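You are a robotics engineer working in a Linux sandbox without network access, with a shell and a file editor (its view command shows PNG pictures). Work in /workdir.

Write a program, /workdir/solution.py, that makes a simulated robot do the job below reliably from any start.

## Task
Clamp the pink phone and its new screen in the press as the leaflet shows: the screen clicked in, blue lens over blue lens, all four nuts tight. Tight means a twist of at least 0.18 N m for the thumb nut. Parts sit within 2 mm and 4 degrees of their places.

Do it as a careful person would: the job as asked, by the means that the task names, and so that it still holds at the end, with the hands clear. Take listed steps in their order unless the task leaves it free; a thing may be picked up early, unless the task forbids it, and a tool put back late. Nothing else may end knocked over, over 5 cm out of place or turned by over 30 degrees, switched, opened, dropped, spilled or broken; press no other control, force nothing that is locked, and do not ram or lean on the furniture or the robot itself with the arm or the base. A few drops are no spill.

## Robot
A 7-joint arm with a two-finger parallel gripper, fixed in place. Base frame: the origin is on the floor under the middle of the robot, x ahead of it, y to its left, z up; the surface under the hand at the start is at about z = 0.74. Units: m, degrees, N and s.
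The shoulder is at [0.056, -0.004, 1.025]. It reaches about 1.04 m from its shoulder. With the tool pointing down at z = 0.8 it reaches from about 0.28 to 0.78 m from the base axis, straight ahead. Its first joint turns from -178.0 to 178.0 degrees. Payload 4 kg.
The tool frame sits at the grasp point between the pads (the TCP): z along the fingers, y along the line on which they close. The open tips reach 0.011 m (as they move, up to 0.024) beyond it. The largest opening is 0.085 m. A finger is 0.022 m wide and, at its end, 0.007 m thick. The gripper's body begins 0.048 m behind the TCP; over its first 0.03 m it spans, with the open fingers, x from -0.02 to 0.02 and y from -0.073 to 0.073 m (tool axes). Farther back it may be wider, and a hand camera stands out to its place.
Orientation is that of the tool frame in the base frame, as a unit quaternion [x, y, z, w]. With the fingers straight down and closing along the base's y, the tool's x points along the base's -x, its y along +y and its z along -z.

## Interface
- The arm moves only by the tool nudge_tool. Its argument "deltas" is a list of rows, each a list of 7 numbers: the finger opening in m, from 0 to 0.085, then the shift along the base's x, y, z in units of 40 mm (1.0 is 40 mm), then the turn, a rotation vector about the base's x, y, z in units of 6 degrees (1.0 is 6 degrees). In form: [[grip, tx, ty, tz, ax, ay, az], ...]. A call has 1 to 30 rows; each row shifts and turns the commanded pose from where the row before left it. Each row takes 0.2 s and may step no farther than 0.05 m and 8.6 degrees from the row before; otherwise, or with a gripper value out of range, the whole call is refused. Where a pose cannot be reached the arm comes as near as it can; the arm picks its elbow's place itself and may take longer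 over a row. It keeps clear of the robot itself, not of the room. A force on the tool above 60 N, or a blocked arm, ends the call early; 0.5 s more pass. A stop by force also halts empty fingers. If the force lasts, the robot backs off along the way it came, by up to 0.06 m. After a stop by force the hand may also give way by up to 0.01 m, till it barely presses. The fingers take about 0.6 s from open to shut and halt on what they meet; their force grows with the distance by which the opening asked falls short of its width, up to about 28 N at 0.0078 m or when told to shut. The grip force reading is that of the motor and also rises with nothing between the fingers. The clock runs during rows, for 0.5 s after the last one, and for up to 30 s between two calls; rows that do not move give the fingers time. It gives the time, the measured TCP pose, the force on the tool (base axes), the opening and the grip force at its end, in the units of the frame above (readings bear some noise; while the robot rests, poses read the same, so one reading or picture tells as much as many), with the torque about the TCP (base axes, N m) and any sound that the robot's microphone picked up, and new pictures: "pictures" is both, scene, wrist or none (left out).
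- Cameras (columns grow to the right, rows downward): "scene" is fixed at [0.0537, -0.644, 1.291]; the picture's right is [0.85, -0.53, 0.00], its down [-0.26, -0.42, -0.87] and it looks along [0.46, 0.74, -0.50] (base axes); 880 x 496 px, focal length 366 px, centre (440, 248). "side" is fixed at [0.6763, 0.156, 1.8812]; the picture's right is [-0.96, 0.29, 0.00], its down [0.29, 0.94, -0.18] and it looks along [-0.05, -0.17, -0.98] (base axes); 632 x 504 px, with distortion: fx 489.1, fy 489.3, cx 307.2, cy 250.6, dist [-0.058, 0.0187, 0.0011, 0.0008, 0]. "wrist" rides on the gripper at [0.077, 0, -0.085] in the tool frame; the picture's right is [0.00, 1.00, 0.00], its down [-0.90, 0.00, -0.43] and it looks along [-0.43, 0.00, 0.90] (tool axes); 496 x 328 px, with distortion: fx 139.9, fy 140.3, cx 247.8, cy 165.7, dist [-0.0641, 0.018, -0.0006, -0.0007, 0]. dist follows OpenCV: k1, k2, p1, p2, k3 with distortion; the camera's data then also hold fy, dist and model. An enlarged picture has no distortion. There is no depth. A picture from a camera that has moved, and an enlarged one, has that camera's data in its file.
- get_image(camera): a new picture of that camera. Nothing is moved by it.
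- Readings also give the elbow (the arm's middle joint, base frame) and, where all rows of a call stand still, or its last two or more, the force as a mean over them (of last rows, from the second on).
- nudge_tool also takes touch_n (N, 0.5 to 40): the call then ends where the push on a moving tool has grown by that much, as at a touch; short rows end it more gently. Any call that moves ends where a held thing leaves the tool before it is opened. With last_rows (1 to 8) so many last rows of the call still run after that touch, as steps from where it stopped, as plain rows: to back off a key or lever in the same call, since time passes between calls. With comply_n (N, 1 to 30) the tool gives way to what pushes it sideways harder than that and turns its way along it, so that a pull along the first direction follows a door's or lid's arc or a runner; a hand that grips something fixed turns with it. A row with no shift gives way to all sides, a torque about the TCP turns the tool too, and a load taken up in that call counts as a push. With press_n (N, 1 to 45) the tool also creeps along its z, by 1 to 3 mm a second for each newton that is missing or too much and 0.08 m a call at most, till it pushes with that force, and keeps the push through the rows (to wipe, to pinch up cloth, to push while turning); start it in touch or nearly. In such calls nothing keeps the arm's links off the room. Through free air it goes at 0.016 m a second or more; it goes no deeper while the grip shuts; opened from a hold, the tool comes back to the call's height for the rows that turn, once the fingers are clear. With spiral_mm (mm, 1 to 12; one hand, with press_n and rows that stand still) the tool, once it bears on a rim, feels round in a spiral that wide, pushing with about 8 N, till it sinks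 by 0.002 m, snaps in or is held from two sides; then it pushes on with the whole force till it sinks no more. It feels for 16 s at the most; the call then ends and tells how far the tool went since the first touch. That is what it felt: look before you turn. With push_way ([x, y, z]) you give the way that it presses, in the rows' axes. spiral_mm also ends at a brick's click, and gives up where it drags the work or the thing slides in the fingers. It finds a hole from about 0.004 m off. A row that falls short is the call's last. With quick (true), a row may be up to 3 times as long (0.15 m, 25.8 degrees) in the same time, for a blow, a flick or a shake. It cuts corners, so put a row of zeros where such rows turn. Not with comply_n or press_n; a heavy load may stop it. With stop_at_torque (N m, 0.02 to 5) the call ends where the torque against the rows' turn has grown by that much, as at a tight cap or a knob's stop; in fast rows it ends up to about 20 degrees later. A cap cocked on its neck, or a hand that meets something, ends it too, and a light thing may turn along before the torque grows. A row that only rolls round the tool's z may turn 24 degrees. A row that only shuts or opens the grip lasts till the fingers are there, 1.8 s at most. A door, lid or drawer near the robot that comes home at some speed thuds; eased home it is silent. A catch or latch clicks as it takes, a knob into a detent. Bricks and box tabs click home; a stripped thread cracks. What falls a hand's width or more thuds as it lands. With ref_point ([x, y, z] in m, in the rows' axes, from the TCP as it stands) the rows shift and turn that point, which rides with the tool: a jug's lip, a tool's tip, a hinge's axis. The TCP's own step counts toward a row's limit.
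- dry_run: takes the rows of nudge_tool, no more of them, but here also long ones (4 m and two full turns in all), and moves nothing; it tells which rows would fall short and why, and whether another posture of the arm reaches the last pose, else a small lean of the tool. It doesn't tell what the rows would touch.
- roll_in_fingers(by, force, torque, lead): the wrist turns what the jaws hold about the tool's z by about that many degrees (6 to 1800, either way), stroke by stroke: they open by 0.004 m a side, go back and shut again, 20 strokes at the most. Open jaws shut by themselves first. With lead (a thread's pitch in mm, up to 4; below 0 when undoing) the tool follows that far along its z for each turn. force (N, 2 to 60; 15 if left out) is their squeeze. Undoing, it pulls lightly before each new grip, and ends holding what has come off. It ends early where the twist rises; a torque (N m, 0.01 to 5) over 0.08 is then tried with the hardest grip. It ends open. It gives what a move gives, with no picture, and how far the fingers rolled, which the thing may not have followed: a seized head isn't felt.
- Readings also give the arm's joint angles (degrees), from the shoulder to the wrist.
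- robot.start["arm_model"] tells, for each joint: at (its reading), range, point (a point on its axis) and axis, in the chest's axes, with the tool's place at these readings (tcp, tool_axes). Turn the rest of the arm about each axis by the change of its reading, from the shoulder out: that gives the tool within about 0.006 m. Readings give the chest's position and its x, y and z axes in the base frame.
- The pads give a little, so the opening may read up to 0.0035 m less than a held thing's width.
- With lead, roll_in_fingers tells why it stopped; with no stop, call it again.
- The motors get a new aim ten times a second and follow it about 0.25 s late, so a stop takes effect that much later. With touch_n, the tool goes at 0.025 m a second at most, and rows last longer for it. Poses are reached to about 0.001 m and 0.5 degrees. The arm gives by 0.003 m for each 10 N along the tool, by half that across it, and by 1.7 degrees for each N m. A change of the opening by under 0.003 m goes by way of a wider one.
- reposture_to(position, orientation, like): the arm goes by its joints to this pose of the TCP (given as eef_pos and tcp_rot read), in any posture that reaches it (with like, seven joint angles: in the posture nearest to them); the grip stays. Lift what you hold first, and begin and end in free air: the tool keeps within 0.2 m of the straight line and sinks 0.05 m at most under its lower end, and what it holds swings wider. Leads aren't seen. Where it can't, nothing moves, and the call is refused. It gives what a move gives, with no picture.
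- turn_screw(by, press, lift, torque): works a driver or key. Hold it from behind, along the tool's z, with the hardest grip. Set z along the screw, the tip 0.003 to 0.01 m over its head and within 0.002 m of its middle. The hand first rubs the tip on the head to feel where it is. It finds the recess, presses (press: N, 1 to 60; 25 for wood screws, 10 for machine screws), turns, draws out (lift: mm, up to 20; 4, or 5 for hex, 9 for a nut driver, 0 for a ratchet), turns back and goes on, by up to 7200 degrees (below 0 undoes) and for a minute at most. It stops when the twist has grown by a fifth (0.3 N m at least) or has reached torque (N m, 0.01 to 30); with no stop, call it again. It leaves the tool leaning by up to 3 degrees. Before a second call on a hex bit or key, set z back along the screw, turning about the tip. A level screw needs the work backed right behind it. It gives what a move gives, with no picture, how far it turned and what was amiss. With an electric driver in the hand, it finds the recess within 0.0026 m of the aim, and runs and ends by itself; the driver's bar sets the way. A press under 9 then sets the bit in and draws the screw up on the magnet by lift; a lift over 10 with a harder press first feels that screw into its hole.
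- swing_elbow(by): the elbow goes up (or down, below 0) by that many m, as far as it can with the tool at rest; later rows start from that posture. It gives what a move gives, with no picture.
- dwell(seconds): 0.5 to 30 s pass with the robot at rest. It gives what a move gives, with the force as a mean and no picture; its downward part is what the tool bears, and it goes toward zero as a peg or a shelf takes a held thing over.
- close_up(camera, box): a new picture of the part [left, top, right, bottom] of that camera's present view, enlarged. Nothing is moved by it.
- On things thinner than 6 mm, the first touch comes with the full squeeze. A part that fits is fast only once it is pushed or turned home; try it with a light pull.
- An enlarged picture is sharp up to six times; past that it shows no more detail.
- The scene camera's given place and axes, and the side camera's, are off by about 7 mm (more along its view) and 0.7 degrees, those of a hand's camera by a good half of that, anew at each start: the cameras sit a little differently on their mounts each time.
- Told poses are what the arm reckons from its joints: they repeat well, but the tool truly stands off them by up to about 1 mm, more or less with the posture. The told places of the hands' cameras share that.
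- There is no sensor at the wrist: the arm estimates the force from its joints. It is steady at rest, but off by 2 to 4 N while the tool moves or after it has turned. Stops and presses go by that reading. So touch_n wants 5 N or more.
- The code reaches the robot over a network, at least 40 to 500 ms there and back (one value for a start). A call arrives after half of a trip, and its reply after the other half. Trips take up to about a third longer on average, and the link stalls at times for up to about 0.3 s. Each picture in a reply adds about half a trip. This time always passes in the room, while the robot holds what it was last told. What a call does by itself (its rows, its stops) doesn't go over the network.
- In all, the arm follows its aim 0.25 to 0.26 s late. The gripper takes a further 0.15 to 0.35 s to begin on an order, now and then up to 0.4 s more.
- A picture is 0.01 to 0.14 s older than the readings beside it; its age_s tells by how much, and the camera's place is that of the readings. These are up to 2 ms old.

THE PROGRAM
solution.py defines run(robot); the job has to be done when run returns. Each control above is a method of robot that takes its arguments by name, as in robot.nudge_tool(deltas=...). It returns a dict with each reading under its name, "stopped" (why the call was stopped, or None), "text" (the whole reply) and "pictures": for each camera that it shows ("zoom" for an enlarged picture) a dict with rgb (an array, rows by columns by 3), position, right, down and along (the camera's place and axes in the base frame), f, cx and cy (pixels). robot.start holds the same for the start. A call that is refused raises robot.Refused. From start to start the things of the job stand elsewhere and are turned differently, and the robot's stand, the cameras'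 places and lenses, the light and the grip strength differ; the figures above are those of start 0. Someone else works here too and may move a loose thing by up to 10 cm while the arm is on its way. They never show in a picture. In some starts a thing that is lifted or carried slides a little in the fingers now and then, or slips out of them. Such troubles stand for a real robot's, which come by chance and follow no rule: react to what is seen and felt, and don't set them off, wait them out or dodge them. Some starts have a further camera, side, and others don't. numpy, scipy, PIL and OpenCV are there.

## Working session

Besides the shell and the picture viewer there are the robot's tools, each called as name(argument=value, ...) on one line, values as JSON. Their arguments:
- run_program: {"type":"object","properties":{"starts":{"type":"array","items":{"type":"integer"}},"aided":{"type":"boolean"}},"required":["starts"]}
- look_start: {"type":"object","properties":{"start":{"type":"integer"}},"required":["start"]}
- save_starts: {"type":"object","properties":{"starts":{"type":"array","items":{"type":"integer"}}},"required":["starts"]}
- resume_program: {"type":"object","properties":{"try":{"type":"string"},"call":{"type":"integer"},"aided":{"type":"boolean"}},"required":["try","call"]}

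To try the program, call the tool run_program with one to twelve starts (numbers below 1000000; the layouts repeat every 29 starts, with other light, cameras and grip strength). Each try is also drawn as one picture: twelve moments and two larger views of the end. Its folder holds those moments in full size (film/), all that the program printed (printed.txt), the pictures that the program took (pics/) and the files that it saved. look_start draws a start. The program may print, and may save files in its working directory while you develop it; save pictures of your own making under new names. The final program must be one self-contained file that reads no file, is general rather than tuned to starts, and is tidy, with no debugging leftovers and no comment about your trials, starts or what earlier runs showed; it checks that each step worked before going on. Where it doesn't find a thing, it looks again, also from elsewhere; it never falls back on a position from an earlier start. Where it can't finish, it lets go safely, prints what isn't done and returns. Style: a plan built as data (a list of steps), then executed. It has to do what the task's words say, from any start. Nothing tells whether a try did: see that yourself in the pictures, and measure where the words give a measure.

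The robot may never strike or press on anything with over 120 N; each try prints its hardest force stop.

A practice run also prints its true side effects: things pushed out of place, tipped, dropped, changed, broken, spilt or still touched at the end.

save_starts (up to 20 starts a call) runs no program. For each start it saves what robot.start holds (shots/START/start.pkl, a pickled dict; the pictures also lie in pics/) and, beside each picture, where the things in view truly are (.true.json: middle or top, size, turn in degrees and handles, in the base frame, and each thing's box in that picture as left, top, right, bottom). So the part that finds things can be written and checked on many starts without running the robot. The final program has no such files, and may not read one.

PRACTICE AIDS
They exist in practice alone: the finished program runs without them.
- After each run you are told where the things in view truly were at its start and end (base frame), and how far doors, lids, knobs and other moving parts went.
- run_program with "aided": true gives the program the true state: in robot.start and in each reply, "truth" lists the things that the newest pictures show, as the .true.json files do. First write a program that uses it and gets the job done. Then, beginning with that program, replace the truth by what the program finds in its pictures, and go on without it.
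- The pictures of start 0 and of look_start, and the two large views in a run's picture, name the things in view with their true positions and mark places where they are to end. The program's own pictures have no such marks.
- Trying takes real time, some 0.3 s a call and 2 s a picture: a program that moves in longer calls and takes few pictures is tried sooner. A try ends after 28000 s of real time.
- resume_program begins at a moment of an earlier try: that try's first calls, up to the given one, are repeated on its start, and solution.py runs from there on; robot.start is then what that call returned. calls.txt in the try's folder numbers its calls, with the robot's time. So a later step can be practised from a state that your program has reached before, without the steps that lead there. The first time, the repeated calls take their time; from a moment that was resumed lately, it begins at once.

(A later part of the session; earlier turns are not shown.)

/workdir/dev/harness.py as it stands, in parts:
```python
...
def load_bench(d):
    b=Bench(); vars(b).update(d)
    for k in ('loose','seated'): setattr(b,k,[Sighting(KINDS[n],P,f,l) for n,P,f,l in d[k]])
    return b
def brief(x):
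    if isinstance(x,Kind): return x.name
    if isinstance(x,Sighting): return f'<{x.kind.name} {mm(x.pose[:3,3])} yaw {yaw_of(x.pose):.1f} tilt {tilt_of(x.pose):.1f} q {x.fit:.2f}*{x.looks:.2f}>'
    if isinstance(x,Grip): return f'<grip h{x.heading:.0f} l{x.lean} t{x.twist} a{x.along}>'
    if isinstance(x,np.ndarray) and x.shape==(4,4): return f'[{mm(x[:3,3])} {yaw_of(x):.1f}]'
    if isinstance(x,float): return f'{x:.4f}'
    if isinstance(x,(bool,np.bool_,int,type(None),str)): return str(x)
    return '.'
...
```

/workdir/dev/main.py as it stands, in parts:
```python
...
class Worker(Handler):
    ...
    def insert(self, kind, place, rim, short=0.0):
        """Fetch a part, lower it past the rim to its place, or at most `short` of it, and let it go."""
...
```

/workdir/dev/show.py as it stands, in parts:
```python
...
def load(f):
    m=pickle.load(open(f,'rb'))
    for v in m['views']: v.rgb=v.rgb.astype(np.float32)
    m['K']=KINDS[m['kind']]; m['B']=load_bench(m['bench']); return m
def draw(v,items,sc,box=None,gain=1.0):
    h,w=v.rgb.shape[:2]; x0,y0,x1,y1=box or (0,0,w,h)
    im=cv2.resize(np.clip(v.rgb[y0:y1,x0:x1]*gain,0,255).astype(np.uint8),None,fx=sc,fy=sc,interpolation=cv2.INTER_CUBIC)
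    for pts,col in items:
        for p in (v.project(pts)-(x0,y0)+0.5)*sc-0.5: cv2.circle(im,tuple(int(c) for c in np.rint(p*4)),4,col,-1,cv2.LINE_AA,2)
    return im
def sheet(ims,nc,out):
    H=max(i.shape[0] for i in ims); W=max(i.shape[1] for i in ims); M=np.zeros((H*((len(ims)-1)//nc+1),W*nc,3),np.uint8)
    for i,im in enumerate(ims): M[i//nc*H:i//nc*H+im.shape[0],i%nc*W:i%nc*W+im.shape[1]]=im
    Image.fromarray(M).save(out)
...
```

```bash
cd /workdir; grep -v "close_up" runs/022_start8/trace.txt | awk '/^== 1 /{f=1} /^== 2/{f=0} f' | grep -v "^     <" | sed 's/ j=\[[^]]*\]//' | cut -c1-170 | head -24; echo; grep -v "close_up" runs/022_start8/trace.txt | awk '/^== 5/{f=1} /^== 6/{f=0} f' | grep -v "^     <[tcp]" | sed 's/ j=\[[^]]*\]//' | grep -v "w=0.08\|^[0-9].*delta=1 t=" | cut -c1-170 | head -130
```

```text
== 1 set the first end stop
 > pick <end stop [ 708.  -264.4  764. ] yaw 45.8 tilt 0.0 q 0.99*1.00> <grip h0 l0.0 t0.0 a0.0>
42 nudge delta=1 t=87.7 p=[0.639,0.1714,0.8578] F=[-1.2,0.1,-0.7] w=0.034  
43 nudge delta=18 t=92.0 p=[0.7072,-0.264,0.8197] F=[0.5,-0.1,0.6] w=0.034  
44 nudge delta=1 t=92.8 p=[0.7074,-0.2642,0.8193] F=[0.0,-0.4,-0.4] w=0.034  
45 nudge delta=1 t=93.7 p=[0.7073,-0.2641,0.819] F=[-0.4,-0.2,-0.3] w=0.034  
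   m001 remeasure end stop fit=0.97 all=0.99 looks=1.00 d=[-0.6 -0.2  0.2] r=[-0.  -0.  -0.1] true-seen=[ 0.3  0.1 -0.1] tilt 0
47 nudge delta=1 t=94.9 p=[0.7075,-0.2642,0.8139] F=[-0.6,-0.7,0.8] w=0.034  
48 nudge delta=12 touch=10 t=97.9 p=[0.7066,-0.2647,0.7693] F=[-0.2,-0.2,-0.5] w=0.034  
49 nudge delta=1 touch=10 t=98.8 p=[0.7068,-0.2648,0.7698] F=[-0.2,0.3,-0.5] w=0.034  
50 nudge delta=1 t=99.7 p=[0.7085,-0.2654,0.7703] F=[-1.0,0.5,-1.0] w=0.034  
51 nudge delta=3 t=101.5 p=[0.7073,-0.2647,0.7699] F=[-0.2,0.9,-0.7] w=0.0108  
!! set the first end stop: the end stop is not in the fingers
 > recover
52 nudge delta=1 t=102.5 p=[0.7073,-0.2647,0.7698] F=[0.2,1.0,-0.6] w=0.0108  
 > let_go
53 nudge delta=3 t=104.1 p=[0.7073,-0.2647,0.7698] F=[-0.1,1.1,-0.6] w=0.022  
54 nudge delta=4 t=105.6 p=[0.7076,-0.2647,0.8053] F=[-0.1,1.1,-2.0] w=0.022  
55 nudge delta=1 t=107.2 p=[0.7076,-0.2648,0.8202] F=[-0.3,-0.1,-1.5] w=0.0853  
56 nudge delta=11 t=110.0 p=[0.4558,-0.3377,0.9968] F=[0.1,1.8,-1.0] w=0.0853  
57 nudge delta=1 t=110.9 p=[0.4561,-0.3378,0.9962] F=[0.3,1.7,-0.5] w=0.0853  
58 nudge delta=1 t=111.8 p=[0.4561,-0.3378,0.9962] F=[0.4,1.4,-0.5] w=0.0853  
59 nudge delta=2 t=112.8 p=[0.4551,-0.3372,0.9964] F=[1.2,0.8,-0.9] w=0.0853  
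60 nudge delta=1 t=113.7 p=[0.4552,-0.3373,0.9963] F=[0.9,0.8,-1.3] w=0.0853  

== 5 click in the screen
202 nudge delta=2 t=334.1 p=[0.6396,0.1713,0.8197] F=[0.1,-0.8,-1.2] w=0.0732  
   m035 remeasure phone fit=0.97 all=0.99 looks=1.00 d=[ 0.  -0.1  0.3] r=[-0.  0.  0.] true-seen=[-0.3 -0.7 -0.4] tilt 0
 > pick <screen [716.6 403.7 753.1] yaw -83.3 tilt 0.0 q 0.78*1.00> <grip h0 l-33 t0 a0.0>
206 nudge delta=2 t=337.9 p=[0.6396,0.171,0.8545] F=[1.2,-0.2,0.8] w=0.0704  
207 nudge delta=27 t=344.2 p=[0.7174,0.3934,0.8548] F=[0.4,-0.6,-1.1] w=0.0704  
208 nudge delta=4 t=345.7 p=[0.7177,0.3929,0.7933] F=[0.0,-1.8,0.0] w=0.0704  
   m036 remeasure screen fit=1.00 all=1.00 looks=1.00 d=[ 0.5 -0.7  0.8] r=[ 0.  -0.1 -0. ] true-seen=[ 0.1 -0.1 -0.6] tilt 0
212 nudge delta=6 touch=10 t=349.7 p=[0.7174,0.3931,0.7662] F=[-1.2,0.3,0.2] w=0.0704  
213 nudge delta=1 touch=10 t=350.5 p=[0.7174,0.393,0.7666] F=[0.0,-0.2,0.4] w=0.0704  
214 nudge delta=3 t=352.7 p=[0.7174,0.3929,0.7669] F=[0.6,-0.9,2.5] w=0.056  
215 nudge delta=4 t=354.1 p=[0.7171,0.3926,0.7961] F=[-0.4,-0.6,-3.3] w=0.056  
 < pick True
 > put_aside .
216 nudge delta=3 t=355.4 p=[0.7168,0.3934,0.8548] F=[1.4,1.3,-0.9] w=0.056  
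217 nudge delta=10 t=358.2 p=[0.4317,0.2494,0.8556] F=[1.7,0.0,-1.7] w=0.056  
218 nudge delta=4 t=359.6 p=[0.4316,0.2495,0.7801] F=[0.3,0.3,-0.2] w=0.056  
220 nudge delta=16 touch=6 t=363.5 p=[0.4319,0.2492,0.7631] F=[-1.4,-1.3,0.9] w=0.056 row 12: TOUCH 
221 nudge delta=7 touch=6 t=364.8 p=[0.432,0.2492,0.7631] F=[-1.0,-0.1,0.3] w=0.056 row 3: TOUCH 
 > let_go
222 nudge delta=3 t=366.6 p=[0.4324,0.2494,0.7631] F=[0.1,1.0,-0.4] w=0.0668  
223 nudge delta=4 t=368.0 p=[0.4315,0.2496,0.798] F=[1.3,0.5,-0.3] w=0.0668  
 > pick <screen [430.  260.  742.7] yaw -83.3 tilt 0.0 q 0.78*1.00> <grip h180 l0.0 t0.0 a0.0>
224 nudge delta=2 t=369.6 p=[0.4319,0.2497,0.8202] F=[-0.3,0.4,-2.7] w=0.07  
225 nudge delta=28 t=375.9 p=[0.4311,0.2604,0.8198] F=[1.1,0.7,0.6] w=0.07  
226 nudge delta=2 t=376.9 p=[0.4302,0.26,0.7871] F=[1.4,1.1,0.9] w=0.07  
   m037 remeasure screen fit=1.00 all=1.00 looks=1.00 d=[0.8 1.2 0.3] r=[-0.   0.2 -0.2] true-seen=[-0.3 -0.3 -0.7] tilt 0
229 nudge delta=3 t=379.4 p=[0.402,0.2405,0.8226] F=[1.3,2.3,-0.8] w=0.07  
   m038 remeasure screen fit=1.00 all=1.00 looks=1.00 d=[0.7 1.2 0.5] r=[-0.   0.3 -0.2] true-seen=[-0.3 -0.4 -0.9] tilt 0
   m039 remeasure screen fit=1.00 all=1.00 looks=1.00 d=[0.7 1.3 0.5] r=[-0.1  0.4 -0.2] true-seen=[-0.3 -0.4 -1. ] tilt 0
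   m040 remeasure screen fit=0.40 all=0.49 looks=1.00 d=[1.  4.7 2.6] r=[-0.  -0.  -0.2] true-seen=[-3.8 -0.5  8. ] tilt 0
   m041 remeasure screen fit=1.00 all=1.00 looks=1.00 d=[ 0.8  1.3 11.5] r=[-0.1  0.4 -0.2] true-seen=[-0.3 -0.4 -0.9] tilt 0
   m042 remeasure screen fit=0.48 all=0.70 looks=1.00 d=[ 0.9 -0.4 -4.9] r=[-0.1 -0.2 -0.3] true-seen=[ 1.3 -0.  -6.6] tilt 0
   m043 remeasure screen fit=1.00 all=1.00 looks=1.00 d=[  0.7   1.3 -10.4] r=[-0.2  0.4 -0.2] true-seen=[-0.3 -0.4 -1. ] tilt 0
232 nudge delta=3 t=382.8 p=[0.4317,0.2592,0.7828] F=[0.7,1.2,0.8] w=0.07  
233 nudge delta=6 touch=10 t=384.6 p=[0.4321,0.2594,0.7602] F=[0.8,0.2,0.7] w=0.07  
234 nudge delta=1 touch=10 t=385.5 p=[0.432,0.2594,0.7603] F=[-0.1,0.2,0.0] w=0.07  
235 nudge delta=3 t=387.3 p=[0.4329,0.2602,0.763] F=[-2.6,0.1,10.2] w=0.0476  
!! click in the screen: the screen is not in the fingers
 > recover
 > let_go
237 nudge delta=3 t=390.7 p=[0.4321,0.2599,0.7631] F=[-1.1,0.1,-1.3] w=0.0592  
238 nudge delta=4 t=392.1 p=[0.4316,0.2592,0.7955] F=[0.5,0.2,-1.6] w=0.0592  
   stock2 cpu 11 missing []
     <screen [437.6 260.5 742.6] yaw -83.7 tilt 0.0 q 0.97*0.98>
259 nudge delta=8 t=430.5 p=[0.6404,0.1704,0.8201] F=[-0.1,1.1,0.2] w=0.0732  
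   m044 remeasure phone fit=0.97 all=0.99 looks=1.00 d=[-0.3  0.2  0.2] r=[ 0. -0.  0.] true-seen=[-0.5 -0.9 -0.6] tilt 0
 > pick <screen [437.6 260.5 742.6] yaw -83.7 tilt 0.0 q 0.97*0.98> <grip h180 l0.0 t0.0 a0.0>
263 nudge delta=2 t=434.1 p=[0.6406,0.171,0.8547] F=[-0.8,-0.3,-1.2] w=0.07  
264 nudge delta=7 t=436.2 p=[0.4369,0.261,0.8551] F=[-0.2,0.2,-1.1] w=0.07  
265 nudge delta=4 t=437.6 p=[0.437,0.2606,0.7868] F=[-1.1,-0.2,-0.3] w=0.07  
   m045 remeasure screen fit=1.00 all=1.00 looks=1.00 d=[0.  1.1 0.4] r=[-0.   0.2  0. ] true-seen=[-0.7 -0.6 -0.7] tilt 0
268 nudge delta=3 t=440.1 p=[0.4088,0.241,0.8224] F=[-0.5,-0.1,-0.9] w=0.07  
   m046 remeasure screen fit=1.00 all=1.00 looks=1.00 d=[0.1 1.1 0.2] r=[0.  0.1 0.1] true-seen=[-0.7 -0.5 -0.5] tilt 0
   m047 remeasure screen fit=1.00 all=1.00 looks=1.00 d=[0.1 1.1 0.2] r=[0.  0.1 0.1] true-seen=[-0.7 -0.5 -0.5] tilt 0
   m048 remeasure screen fit=0.58 all=0.78 looks=1.00 d=[0.1 2.8 5.4] r=[ 0.1  0.3 -0. ] true-seen=[-2.3 -0.7  5.3] tilt 0
   m049 remeasure screen fit=1.00 all=1.00 looks=1.00 d=[ 0.1  1.1 11.2] r=[0.1 0.1 0.1] true-seen=[-0.7 -0.5 -0.5] tilt 0
   m050 remeasure screen fit=0.35 all=0.53 looks=1.00 d=[-4.3 -0.4 -4.8] r=[-0.1  0.1  0. ] true-seen=[ 1.3 -4.7 -6.6] tilt 0
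   m051 remeasure screen fit=1.00 all=1.00 looks=1.00 d=[  0.1   1.1 -10.8] r=[0.  0.1 0.1] true-seen=[-0.7 -0.5 -0.5] tilt 0
271 nudge delta=3 t=443.4 p=[0.4393,0.2608,0.7827] F=[-1.2,-0.7,-1.0] w=0.07  
272 nudge delta=6 touch=10 t=445.3 p=[0.4385,0.2606,0.7596] F=[0.7,0.8,0.3] w=0.07  
273 nudge delta=1 touch=10 t=446.2 p=[0.4387,0.2607,0.7601] F=[-0.1,0.5,0.3] w=0.07  
274 nudge delta=3 t=448.0 p=[0.4397,0.2618,0.7634] F=[-0.7,1.7,6.1] w=0.0476  
!! click in the screen: the screen is not in the fingers
 > recover
 > let_go
276 nudge delta=3 t=450.9 p=[0.4395,0.2616,0.7637] F=[0.5,1.8,1.2] w=0.0592  
277 nudge delta=4 t=452.4 p=[0.439,0.2609,0.7954] F=[-0.1,0.2,-0.7] w=0.0592  
   stock3 cpu 14 missing []
     <screen [443.5 262.  743. ] yaw -83.8 tilt 0.0 q 0.94*0.88>
298 nudge delta=12 t=493.1 p=[0.6407,0.171,0.8206] F=[-1.3,0.7,1.5] w=0.0732  
   m052 remeasure phone fit=0.96 all=0.99 looks=1.00 d=[-0.1 -0.2  0. ] r=[-0. -0.  0.] true-seen=[-0.3 -1.  -0.6] tilt 0
 > pick <screen [443.5 262.  743. ] yaw -83.8 tilt 0.0 q 0.94*0.88> <grip h0 l0.0 t0.0 a0.0>
302 nudge delta=2 t=496.4 p=[0.6404,0.1717,0.8549] F=[0.0,0.3,-0.4] w=0.07  
303 nudge delta=23 t=501.6 p=[0.4441,0.2613,0.8553] F=[1.1,-0.3,0.9] w=0.07  
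304 nudge delta=4 t=503.1 p=[0.4448,0.262,0.7879] F=[-0.7,0.8,1.6] w=0.07  
   m053 remeasure screen fit=1.00 all=1.00 looks=1.00 d=[-0.5  0.2 -0.5] r=[ 0.  -0.2  0.1] true-seen=[ 0.4 -1.5 -0.3] tilt 0
307 nudge delta=3 t=505.5 p=[0.4157,0.2417,0.8236] F=[0.0,-0.2,0.0] w=0.07  
   m054 remeasure screen fit=1.00 all=1.00 looks=1.00 d=[-0.2  0.3 -0.1] r=[-0.1 -0.3  0.1] true-seen=[ 0.2 -1.2 -0.7] tilt 0
   m055 remeasure screen fit=1.00 all=1.00 looks=1.00 d=[-0.3  0.3 -0.1] r=[-0.2 -0.4  0.2] true-seen=[ 0.2 -1.3 -0.7] tilt 0
   m056 remeasure screen fit=0.71 all=0.73 looks=1.00 d=[-6.8  1.   3.1] r=[ 0.1  0.4 -0.2] true-seen=[ 0.2 -7.9  7.1] tilt 0
   m057 remeasure screen fit=1.00 all=1.00 looks=1.00 d=[-0.3  0.3 10.9] r=[-0.2 -0.4  0.2] true-seen=[ 0.2 -1.3 -0.7] tilt 0
   m058 remeasure screen fit=0.61 all=0.64 looks=1.00 d=[ 6.  -1.1 -5.2] r=[-0.   0.  -0.2] true-seen=[ 0.9  5.1 -6.5] tilt 0
   m059 remeasure screen fit=1.00 all=1.00 looks=1.00 d=[ -0.2   0.3 -11.1] r=[-0.3 -0.4  0.2] true-seen=[ 0.2 -1.3 -0.7] tilt 0
310 nudge delta=3 t=508.7 p=[0.4445,0.262,0.783] F=[-0.1,0.6,0.1] w=0.07  
311 nudge delta=6 touch=10 t=510.6 p=[0.4441,0.2617,0.7603] F=[-0.1,-0.1,0.6] w=0.07  
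312 nudge delta=1 touch=10 t=511.4 p=[0.4443,0.2618,0.7607] F=[0.1,0.6,-0.2] w=0.07  
313 nudge delta=3 t=513.3 p=[0.4451,0.2623,0.7634] F=[-1.7,0.7,5.2] w=0.0476  
!! click in the screen: the screen is not in the fingers
 > recover
 > let_go
315 nudge delta=3 t=516.6 p=[0.4449,0.2622,0.7639] F=[-0.2,0.9,0.0] w=0.0592  
316 nudge delta=4 t=518.1 p=[0.4446,0.2619,0.7956] F=[0.1,0.2,-1.8] w=0.0592  
   stock4 cpu 12 missing []
     <screen [447.9 262.9 742.7] yaw -83.3 tilt 0.0 q 0.94*1.00>
337 nudge delta=10 t=557.5 p=[0.6396,0.1711,0.8205] F=[-1.1,0.7,0.5] w=0.0732  
   m060 remeasure phone fit=0.95 all=0.99 looks=1.00 d=[0.1 0.1 0.1] r=[ 0. -0. -0.] true-seen=[-0.4 -0.9 -0.7] tilt 0
 > pick <screen [447.9 262.9 742.7] yaw -83.3 tilt 0.0 q 0.94*1.00> <grip h180 l0.0 t0.0 a0.0>
341 nudge delta=2 t=561.1 p=[0.6404,0.1714,0.8551] F=[0.2,1.4,-0.3] w=0.07  
342 nudge delta=7 t=563.4 p=[0.4481,0.2629,0.8556] F=[0.8,0.1,0.0] w=0.07  
343 nudge delta=4 t=564.8 p=[0.4476,0.2631,0.7872] F=[0.4,1.2,0.4] w=0.07  
   m061 remeasure screen fit=1.00 all=1.00 looks=1.00 d=[0.2 1.1 0.4] r=[-0.   0.1  0.1] true-seen=[-0.   0.1 -0.9] tilt 0
346 nudge delta=3 t=567.3 p=[0.4193,0.2439,0.8228] F=[0.0,-0.2,-1.2] w=0.07  
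   m062 remeasure screen fit=1.00 all=1.00 looks=1.00 d=[0.  1.  0.2] r=[-0.   0.   0.1] true-seen=[ 0.   0.  -0.7] tilt 0
   m063 remeasure screen fit=1.00 all=1.00 looks=1.00 d=[0.  1.  0.2] r=[-0.3  0.1  0.1] true-seen=[ 0.   0.  -0.7] tilt 0
   m064 remeasure screen fit=0.58 all=0.77 looks=1.00 d=[-0.3  2.7  5.4] r=[0.1 0.2 0. ] true-seen=[-1.6 -0.5  5.1] tilt 0
   m065 remeasure screen fit=1.00 all=1.00 looks=1.00 d=[ 0.   1.  11.2] r=[-0.3  0.1  0.1] true-seen=[ 0.   0.  -0.7] tilt 0
   m066 remeasure screen fit=0.53 all=0.53 looks=1.00 d=[-0.1 -0.4 -4.6] r=[-0.   0.1  0.1] true-seen=[ 1.5  0.  -6.9] tilt 0
   m067 remeasure screen fit=1.00 all=1.00 looks=1.00 d=[  0.    1.  -10.8] r=[-0.3  0.1  0.1] true-seen=[ 0.   0.  -0.7] tilt 0
349 nudge delta=3 t=570.6 p=[0.4491,0.2633,0.7823] F=[-0.5,0.3,-0.3] w=0.07  
350 nudge delta=6 touch=10 t=572.4 p=[0.4488,0.2635,0.7597] F=[1.0,-0.3,1.6] w=0.07  
351 nudge delta=1 touch=10 t=573.3 p=[0.4491,0.2636,0.7601] F=[0.1,-0.4,-0.6] w=0.07  
352 nudge delta=3 t=575.5 p=[0.4492,0.2637,0.7604] F=[-0.3,-0.5,-0.6] w=0.0564  
353 nudge delta=4 t=576.9 p=[0.4488,0.2634,0.7905] F=[-0.4,-0.3,-2.7] w=0.0564  
 < pick True
354 nudge delta=4 t=578.4 p=[0.4488,0.2635,0.8554] F=[-0.6,0.2,-1.7] w=0.0564  
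355 nudge delta=7 t=580.5 p=[0.6406,0.1715,0.8541] F=[-1.6,-0.5,-1.4] w=0.0564  
 > line_up [[-0.2  0.  15. ] 0.0] 0.0595
   m068 look_in_hand screen fit=0.87 all=0.91 looks=1.00 d=[ 0.2  0.2 -0.4] r=[-0.   0.1  0.1] true-seen=[ 0.1 -0.3 -0.9] tilt 0
   m069 look_in_hand screen fit=0.88 all=0.92 looks=1.00 d=[ 0.3  0.2 -0.6] r=[-0.   0.1  0.1] true-seen=[ 0.1 -0.2 -0.7] tilt 0
   m070 look_in_hand press fit=1.00 all=1.00 looks=1.00 d=[-0. -0. -0.] r=[-0.  0.  0.] 
 < line_up [[640.3 171.9 786.5] 89.8]
 > line_up [[-0.2  0.  15. ] 0.0] 0.0165
360 nudge delta=5 t=584.3 p=[0.6408,0.172,0.8462] F=[0.0,0.2,-3.0] w=0.0491 row 1: the held thing left the tool 
!! click in the screen: the arm stopped short (stopped in row 1: the held thing left the tool; the commanded pose is now the measured one)
 > recover
 > let_go
362 nudge delta=3 t=586.8 p=[0.6408,0.172,0.8462] F=[-0.1,0.3,-2.1] w=0.058  
363 nudge delta=4 t=588.3 p=[0.6409,0.1715,0.8817] F=[-0.4,0.5,-1.1] w=0.058  
   stock5 cpu 18 missing []
```

```bash
cd /workdir; grep -v "close_up" runs/022_start13/trace.txt | awk '/^== 1 /{f=1} /^== 3/{f=0} f' | grep -v "^     <[tcps]" | sed 's/ j=\[[^]]*\]//' | grep  "^[^0-9]\|left the" | cut -c1-170 | awk '!/^   m/{print; n=0; next} n++<2' | head -70; grep -v "close_up" runs/022_start8/trace.txt | awk '/stock5/{f=1} /^== 6/{f=0} f' | grep -v "^     <[tcp]" | sed 's/ j=\[[^]]*\]//' | grep  "^[^0-9]\|left the\|heard" | cut -c1-170 | awk '!/^   m/{print; n=0; next} n++<2'
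```

```text
== 1 set the first end stop
 > pick <end stop [ 735.2 -362.3  764.3] yaw -109.5 tilt 0.0 q 0.92*1.00> <grip h90 l12 t0 a0.0>
   m001 remeasure end stop fit=0.20 all=0.21 looks=0.00 d=[ 4.8 -1.2  0.1] r=[ 0.  -0.   1.8] true-seen=[ 76.8 -19.4  -0.4] tilt 0
   m002 remeasure end stop fit=0.19 all=0.20 looks=0.00 d=[13.2 13.3  1.2] r=[ 0.   0.  10.8] true-seen=[65.7 -7.8 -1.6] tilt 0
!! set the first end stop: the end stop is not where it was seen
 > recover
 > let_go
   stock1 cpu 21 missing []
     <end stop [ 811.8 -386.9  764.8] yaw -86.9 tilt 0.0 q 0.98*1.00>
     <end stop [882.1 454.7 764.6] yaw 104.7 tilt 0.0 q 0.98*1.00>
 > pick <end stop [ 811.8 -386.9  764.8] yaw -86.9 tilt 0.0 q 0.98*1.00> <grip h90 l30 t0 a0.0>
   m008 remeasure end stop fit=0.94 all=0.96 looks=1.00 d=[ 0.  -1.7 -1. ] r=[ 0.1 -0.   0. ] true-seen=[-1.1 -1.3  0.2] tilt 0
 < pick True
 > put_aside .
 > let_go
 > pick <end stop [ 610.  -340.   764.4] yaw -86.9 tilt 0.0 q 0.98*1.00> <grip h0 l0.0 t0.0 a0.0>
   m009 remeasure end stop fit=0.99 all=0.99 looks=1.00 d=[-0.9  1.  -0.4] r=[-0.   0.1  0. ] true-seen=[-0.9 -1.4  0.1] tilt 0
 < pick True
101 nudge delta=12 t=185.7 p=[0.6372,-0.0396,0.8517] F=[-3.5,1.8,-0.4] w=0.0108 row 12: the held thing left the tool 
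!! set the first end stop: the arm stopped short (stopped in row 12: the held thing left the tool; the commanded pose is now the measured one)
 > recover
 > let_go
   stock2 cpu 19 missing []
     <end stop [881.4 454.  764.3] yaw 104.6 tilt 0.0 q 1.00*1.00>
     <end stop [872.9 448.9 775.1] yaw 104.5 tilt 0.0 q 0.91*1.00>
 > pick <end stop [872.9 448.9 775.1] yaw 104.5 tilt 0.0 q 0.91*1.00> <grip h-90 l45 t0 a0.0>
   m010 remeasure end stop fit=0.55 all=0.64 looks=1.00 d=[ 5.4 -4.9  2.2] r=[-0.   0.  -0.1] true-seen=[  4.4  -3.6 -13.3] tilt 0
   m011 remeasure end stop fit=0.36 all=0.53 looks=0.95 d=[ 5.6 -4.7  3.1] r=[ 0.   0.  -0.1] true-seen=[  4.7  -3.7 -14.2] tilt 0
 < pick False
 > pick <end stop [880.  453.3 763.6] yaw 104.4 tilt 0.1 q 0.91*1.00> <grip h-90 l48 t0 a0.0>
   m017 remeasure end stop fit=0.92 all=0.94 looks=1.00 d=[-0.2  0.1  0.4] r=[-0.  -0.1  0.1] true-seen=[ 0.8 -1.3 -0. ] tilt 0
 < pick True
 > put_aside .
 > let_go
 > pick <end stop [505.  140.  764.4] yaw 74.5 tilt 0.0 q 0.91*1.00> <grip h0 l0.0 t0.0 a0.0>
   m018 remeasure end stop fit=0.99 all=0.99 looks=1.00 d=[-0.3 -0.6 -0.2] r=[-0.  -0.1  0.3] true-seen=[ 0.3 -0.4 -0.1] tilt 0
 < pick True
 > line_up [[78.6  0.  24. ] 90.0] 0.0720
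   m019 look_in_hand end stop fit=0.94 all=0.96 looks=0.83 d=[-0.2 -0.1  0.1] r=[-0.   0.  -0.1] true-seen=[-0.3 -1.4  0.1] tilt 0
   m020 look_in_hand end stop fit=0.95 all=0.96 looks=0.83 d=[-0.  -0.1  0.3] r=[-0.  -0.  -0.1] true-seen=[-0.4 -1.4 -0.1] tilt 0
 < line_up [[641.8  -7.7 784.3] 0.1]
 > line_up [[78.6  0.  24. ] 90.0] 0.0190
   m022 look_in_hand end stop fit=0.97 all=0.98 looks=0.86 d=[ 0.8 -0.3  0. ] r=[-0. -0.  0.] true-seen=[-0.1 -1.4  0.7] tilt 0
   m023 look_in_hand end stop fit=0.97 all=0.98 looks=0.86 d=[ 1.  -0.3  0.4] r=[-0.  -0.2  0. ] true-seen=[-0.4 -1.4  0.4] tilt 0
 < line_up [[642.1  -7.7 784.5] 0.1]
 > line_up [[78.6  0.  24. ] 90.0] 0.0190
   m025 look_in_hand end stop fit=0.98 all=0.99 looks=0.83 d=[ 0.7 -0.4  0.1] r=[-0.   0.  -0.1] true-seen=[ 0.3 -0.5  0.5] tilt 1
   m026 look_in_hand end stop fit=1.00 all=1.00 looks=0.82 d=[ 1.  -0.4  0.5] r=[-0.  -0.2 -0.1] true-seen=[-0.  -0.5  0.1] tilt 1
 < line_up [[642.1  -7.9 784.6] 0.1]
 > let_go
 > seen_at <end stop [639.5  -7.4 777.6] yaw 0.2 tilt 0.5 q 0.91*1.00> [[640.8  -7.5 778.4] 0.1]
   m028 remeasure end stop fit=0.95 all=0.97 looks=1.00 d=[ 1.4 -0.4  0.4] r=[-0.3 -0.8 -0.1] true-seen=[-0.9 -1.2  0. ] tilt 0
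 < seen_at True
== 2 set the second end stop
 > pick <end stop [881.4 454.  764.3] yaw 104.6 tilt 0.0 q 1.00*1.00> <grip h-90 l48 t0 a0.0>
   m029 remeasure end stop fit=0.26 all=0.27 looks=0.00 d=[-18.4 -10.    0.5] r=[-0.  0. 10.] true-seen=[-249.3 -437.9   13.2] tilt 0
   m030 remeasure end stop fit=0.22 all=0.23 looks=0.00 d=[15.7  6.8  1. ] r=[ 0.  -0.  -9.2] true-seen=[-223.9 -468.9   12.7] tilt 0
!! set the second end stop: the end stop is not where it was seen
 > recover
 > let_go
   stock3 cpu 35 missing ['pressure plate']
     <end stop [ 630.1 -175.1  778.5] yaw -48.6 tilt 0.0 q 0.90*1.00>
 > pick <end stop [ 630.1 -175.1  778.5] yaw -48.6 tilt 0.0 q 0.90*1.00> <grip h180 l0.0 t0.0 a0.0>
   m036 remeasure end stop fit=0.97 all=0.99 looks=1.00 d=[-1.6 -1.6  4.2] r=[-0.  -0.2 -0.7] true-seen=[-1.1 -0.6  0.2] tilt 0
   m037 remeasure end stop fit=0.97 all=0.98 looks=1.00 d=[-1.9 -1.6  5.1] r=[-0.   0.  -0.7] true-seen=[-0.9 -0.9 -0.6] tilt 0
 < pick True
 > line_up [[-78.6   0.   24. ] -90.0] 0.0720
   m043 look_in_hand end stop fit=0.97 all=0.97 looks=1.00 d=[-0.3  0.3 -0. ] r=[-0.  -0.   0.3] true-seen=[ 0.2 -1.  -0.6] tilt 0
   m044 look_in_hand end stop fit=0.97 all=0.98 looks=1.00 d=[-0.1  0.3 -0.3] r=[-0.  -0.5  0.3] true-seen=[ 0.4 -0.9 -0.3] tilt 0
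 < line_up [[640.2 149.1 784.9] 0.2]
   stock5 cpu 18 missing []
     <screen [638.3 170.1 775.1] yaw -90.8 tilt 3.1 q 0.87*1.00>
   m071 remeasure screen fit=0.59 all=0.77 looks=1.00 d=[-0.4  1.7 -2.7] r=[  -0.6   -0.9 -179.4] true-seen=[ 0.1 -0.3 -2.1] tilt 0
!! click in the screen: the screen does not lie on the phone, lens over lens
 > recover
 > let_go
   stock6 cpu 19 missing []
     <screen [639.7 170.5 775. ] yaw -89.6 tilt 4.1 q 0.91*0.65>
   m072 remeasure screen fit=0.64 all=0.78 looks=1.00 d=[-0.2  0.2 -2.5] r=[-0.7  0.8 -0.6] true-seen=[ 0.3 -0.5 -2.3] tilt 0
 > coax <screen [639.7 170.5 772.5] yaw -90.3 tilt 4.1 q 0.91*0.65> [[640.4 170.9 769.2] -89.9]
417 nudge delta=15 touch=6 t=694.0 p=[0.6405,0.1708,0.7929] F=[-1.2,0.7,0.6] w=0.0248 row 15: TOUCH {'heard': 'snap'}
 < coax -0.0006
```

```bash
cd /workdir/dev; cat > /tmp/t.py <<'EOF'
import sys,pickle; sys.path.insert(0,'/workdir/dev')
from harness import *
m=pickle.load(open('/workdir/runs/022_start8/m036.pkl','rb')); b=load_bench(m['bench'])
print([brief(s) for s in b.spacers])
EOF
python /tmp/t.py; grep -v "^[0-9]" ../runs/022_start8/trace.txt | awk '/^== 3 /{f=1} /^== 5/{f=0} f' | grep "pick\|aside" | cut -c1-150; cat t_stock.py
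```

```text
['[[540.9 382.3 751.2] 96.8]', '[[628.3 392.8 751.2] -83.3]']
 > pick <silicone bed [540.9 382.7 756.9] yaw 96.6 tilt 0.0 q 0.94*1.00> <grip h0 l0.0 t0.0 a0.0>
 < pick True
 > pick <phone [628.6 393.1 758.4] yaw -83.5 tilt 0.0 q 0.79*1.00> <grip h180 l0.0 t0.0 a0.0>
 < pick True
import sys,json,glob,time,pickle
from harness import *
from multiprocessing import Pool
cv2.setNumThreads(1)
def truth(n):
    T={}
    for f in glob.glob(f'/workdir/shots/{n}/pics/*.true.json'):
        for t in json.load(open(f))['things']: T[(t['name'],tuple(t['centre']))]=t
    return [t for t in T.values() if t['name'] in TRUE.values()]
def one(a):
    n,f=a; d=pickle.load(open(f,'rb'))
    for v in d['views']: v.rgb=v.rgb.astype(np.float32)
    b=load_bench(d['bench']); b.seated=[]; t0=time.process_time(); b.take_stock(d['views']); dt=time.process_time()-t0
    T=truth(n); out=[]; worst=np.zeros(2); q=1
    for p in b.loose:
        c=carry(p.pose,[0,p.kind.outline[:,1].max()/2+p.kind.outline[:,1].min()/2,-p.kind.thickness/2])
        t=min((t for t in T if t['name']==TRUE[p.kind.name]),key=lambda t:np.linalg.norm(t['centre']-c)); e=mm(c-t['centre'])
        ey=wrap(yaw_of(p.pose)-t['yaw'],360 if p.kind.lens else 180) if p.kind not in (NUT,STOP) else 0
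        bad=np.hypot(*e[:2])>4.5 or abs(e[2])>3.5 or abs(ey)>3 or p.quality<0.6 or tilt_of(p.pose)>2
        if bad: out.append(f'{p.kind.name} e={e} yaw {ey:.0f} tilt {tilt_of(p.pose):.0f} q={p.fit:.2f}*{p.looks:.2f}')
        else: worst=np.maximum(worst,[np.hypot(*e[:2]),abs(e[2])]); q=min(q,p.quality)
    return f"{n} {f[-6:-4]} {dt:.0f}s miss {[k.name for k,c in b.missing().items() if c]} rest {np.round(worst,1)} q{q:.2f} "+' | '.join(out)
if __name__=='__main__':
    jobs=[(0,'/workdir/runs/019_start0/stock0.pkl')]+[(n,f'/workdir/runs/020_start{n}/stock{k}.pkl') for n in range(1,11) for k in (0,1)]
    if len(sys.argv)>1: jobs=[j for j in jobs if str(j[0]) in sys.argv[1:]]
    with Pool(2) as P:
        for r in P.imap(one,jobs): print(r,flush=True)
```

```bash
cd /workdir/dev; cat > /tmp/t.py <<'EOF'
import sys,pickle; sys.path.insert(0,'/workdir/dev')
from show import *
ims=[]
for f,ks in (('022_start2/stock1',(1,2,3)),('022_start13/stock4',(0,1,3)),('022_start7/stock2',(1,2,3))):
    d=pickle.load(open(f'/workdir/runs/{f}.pkl','rb'))
    for k in ks:
        v=d['views'][k]; ims.append(draw(v,[],1,gain=min(2.5,max(1,90/v.rgb.mean()))))
sheet(ims,3,'/tmp/a.png')
EOF
python /tmp/t.py
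```

```text
(no output)
```

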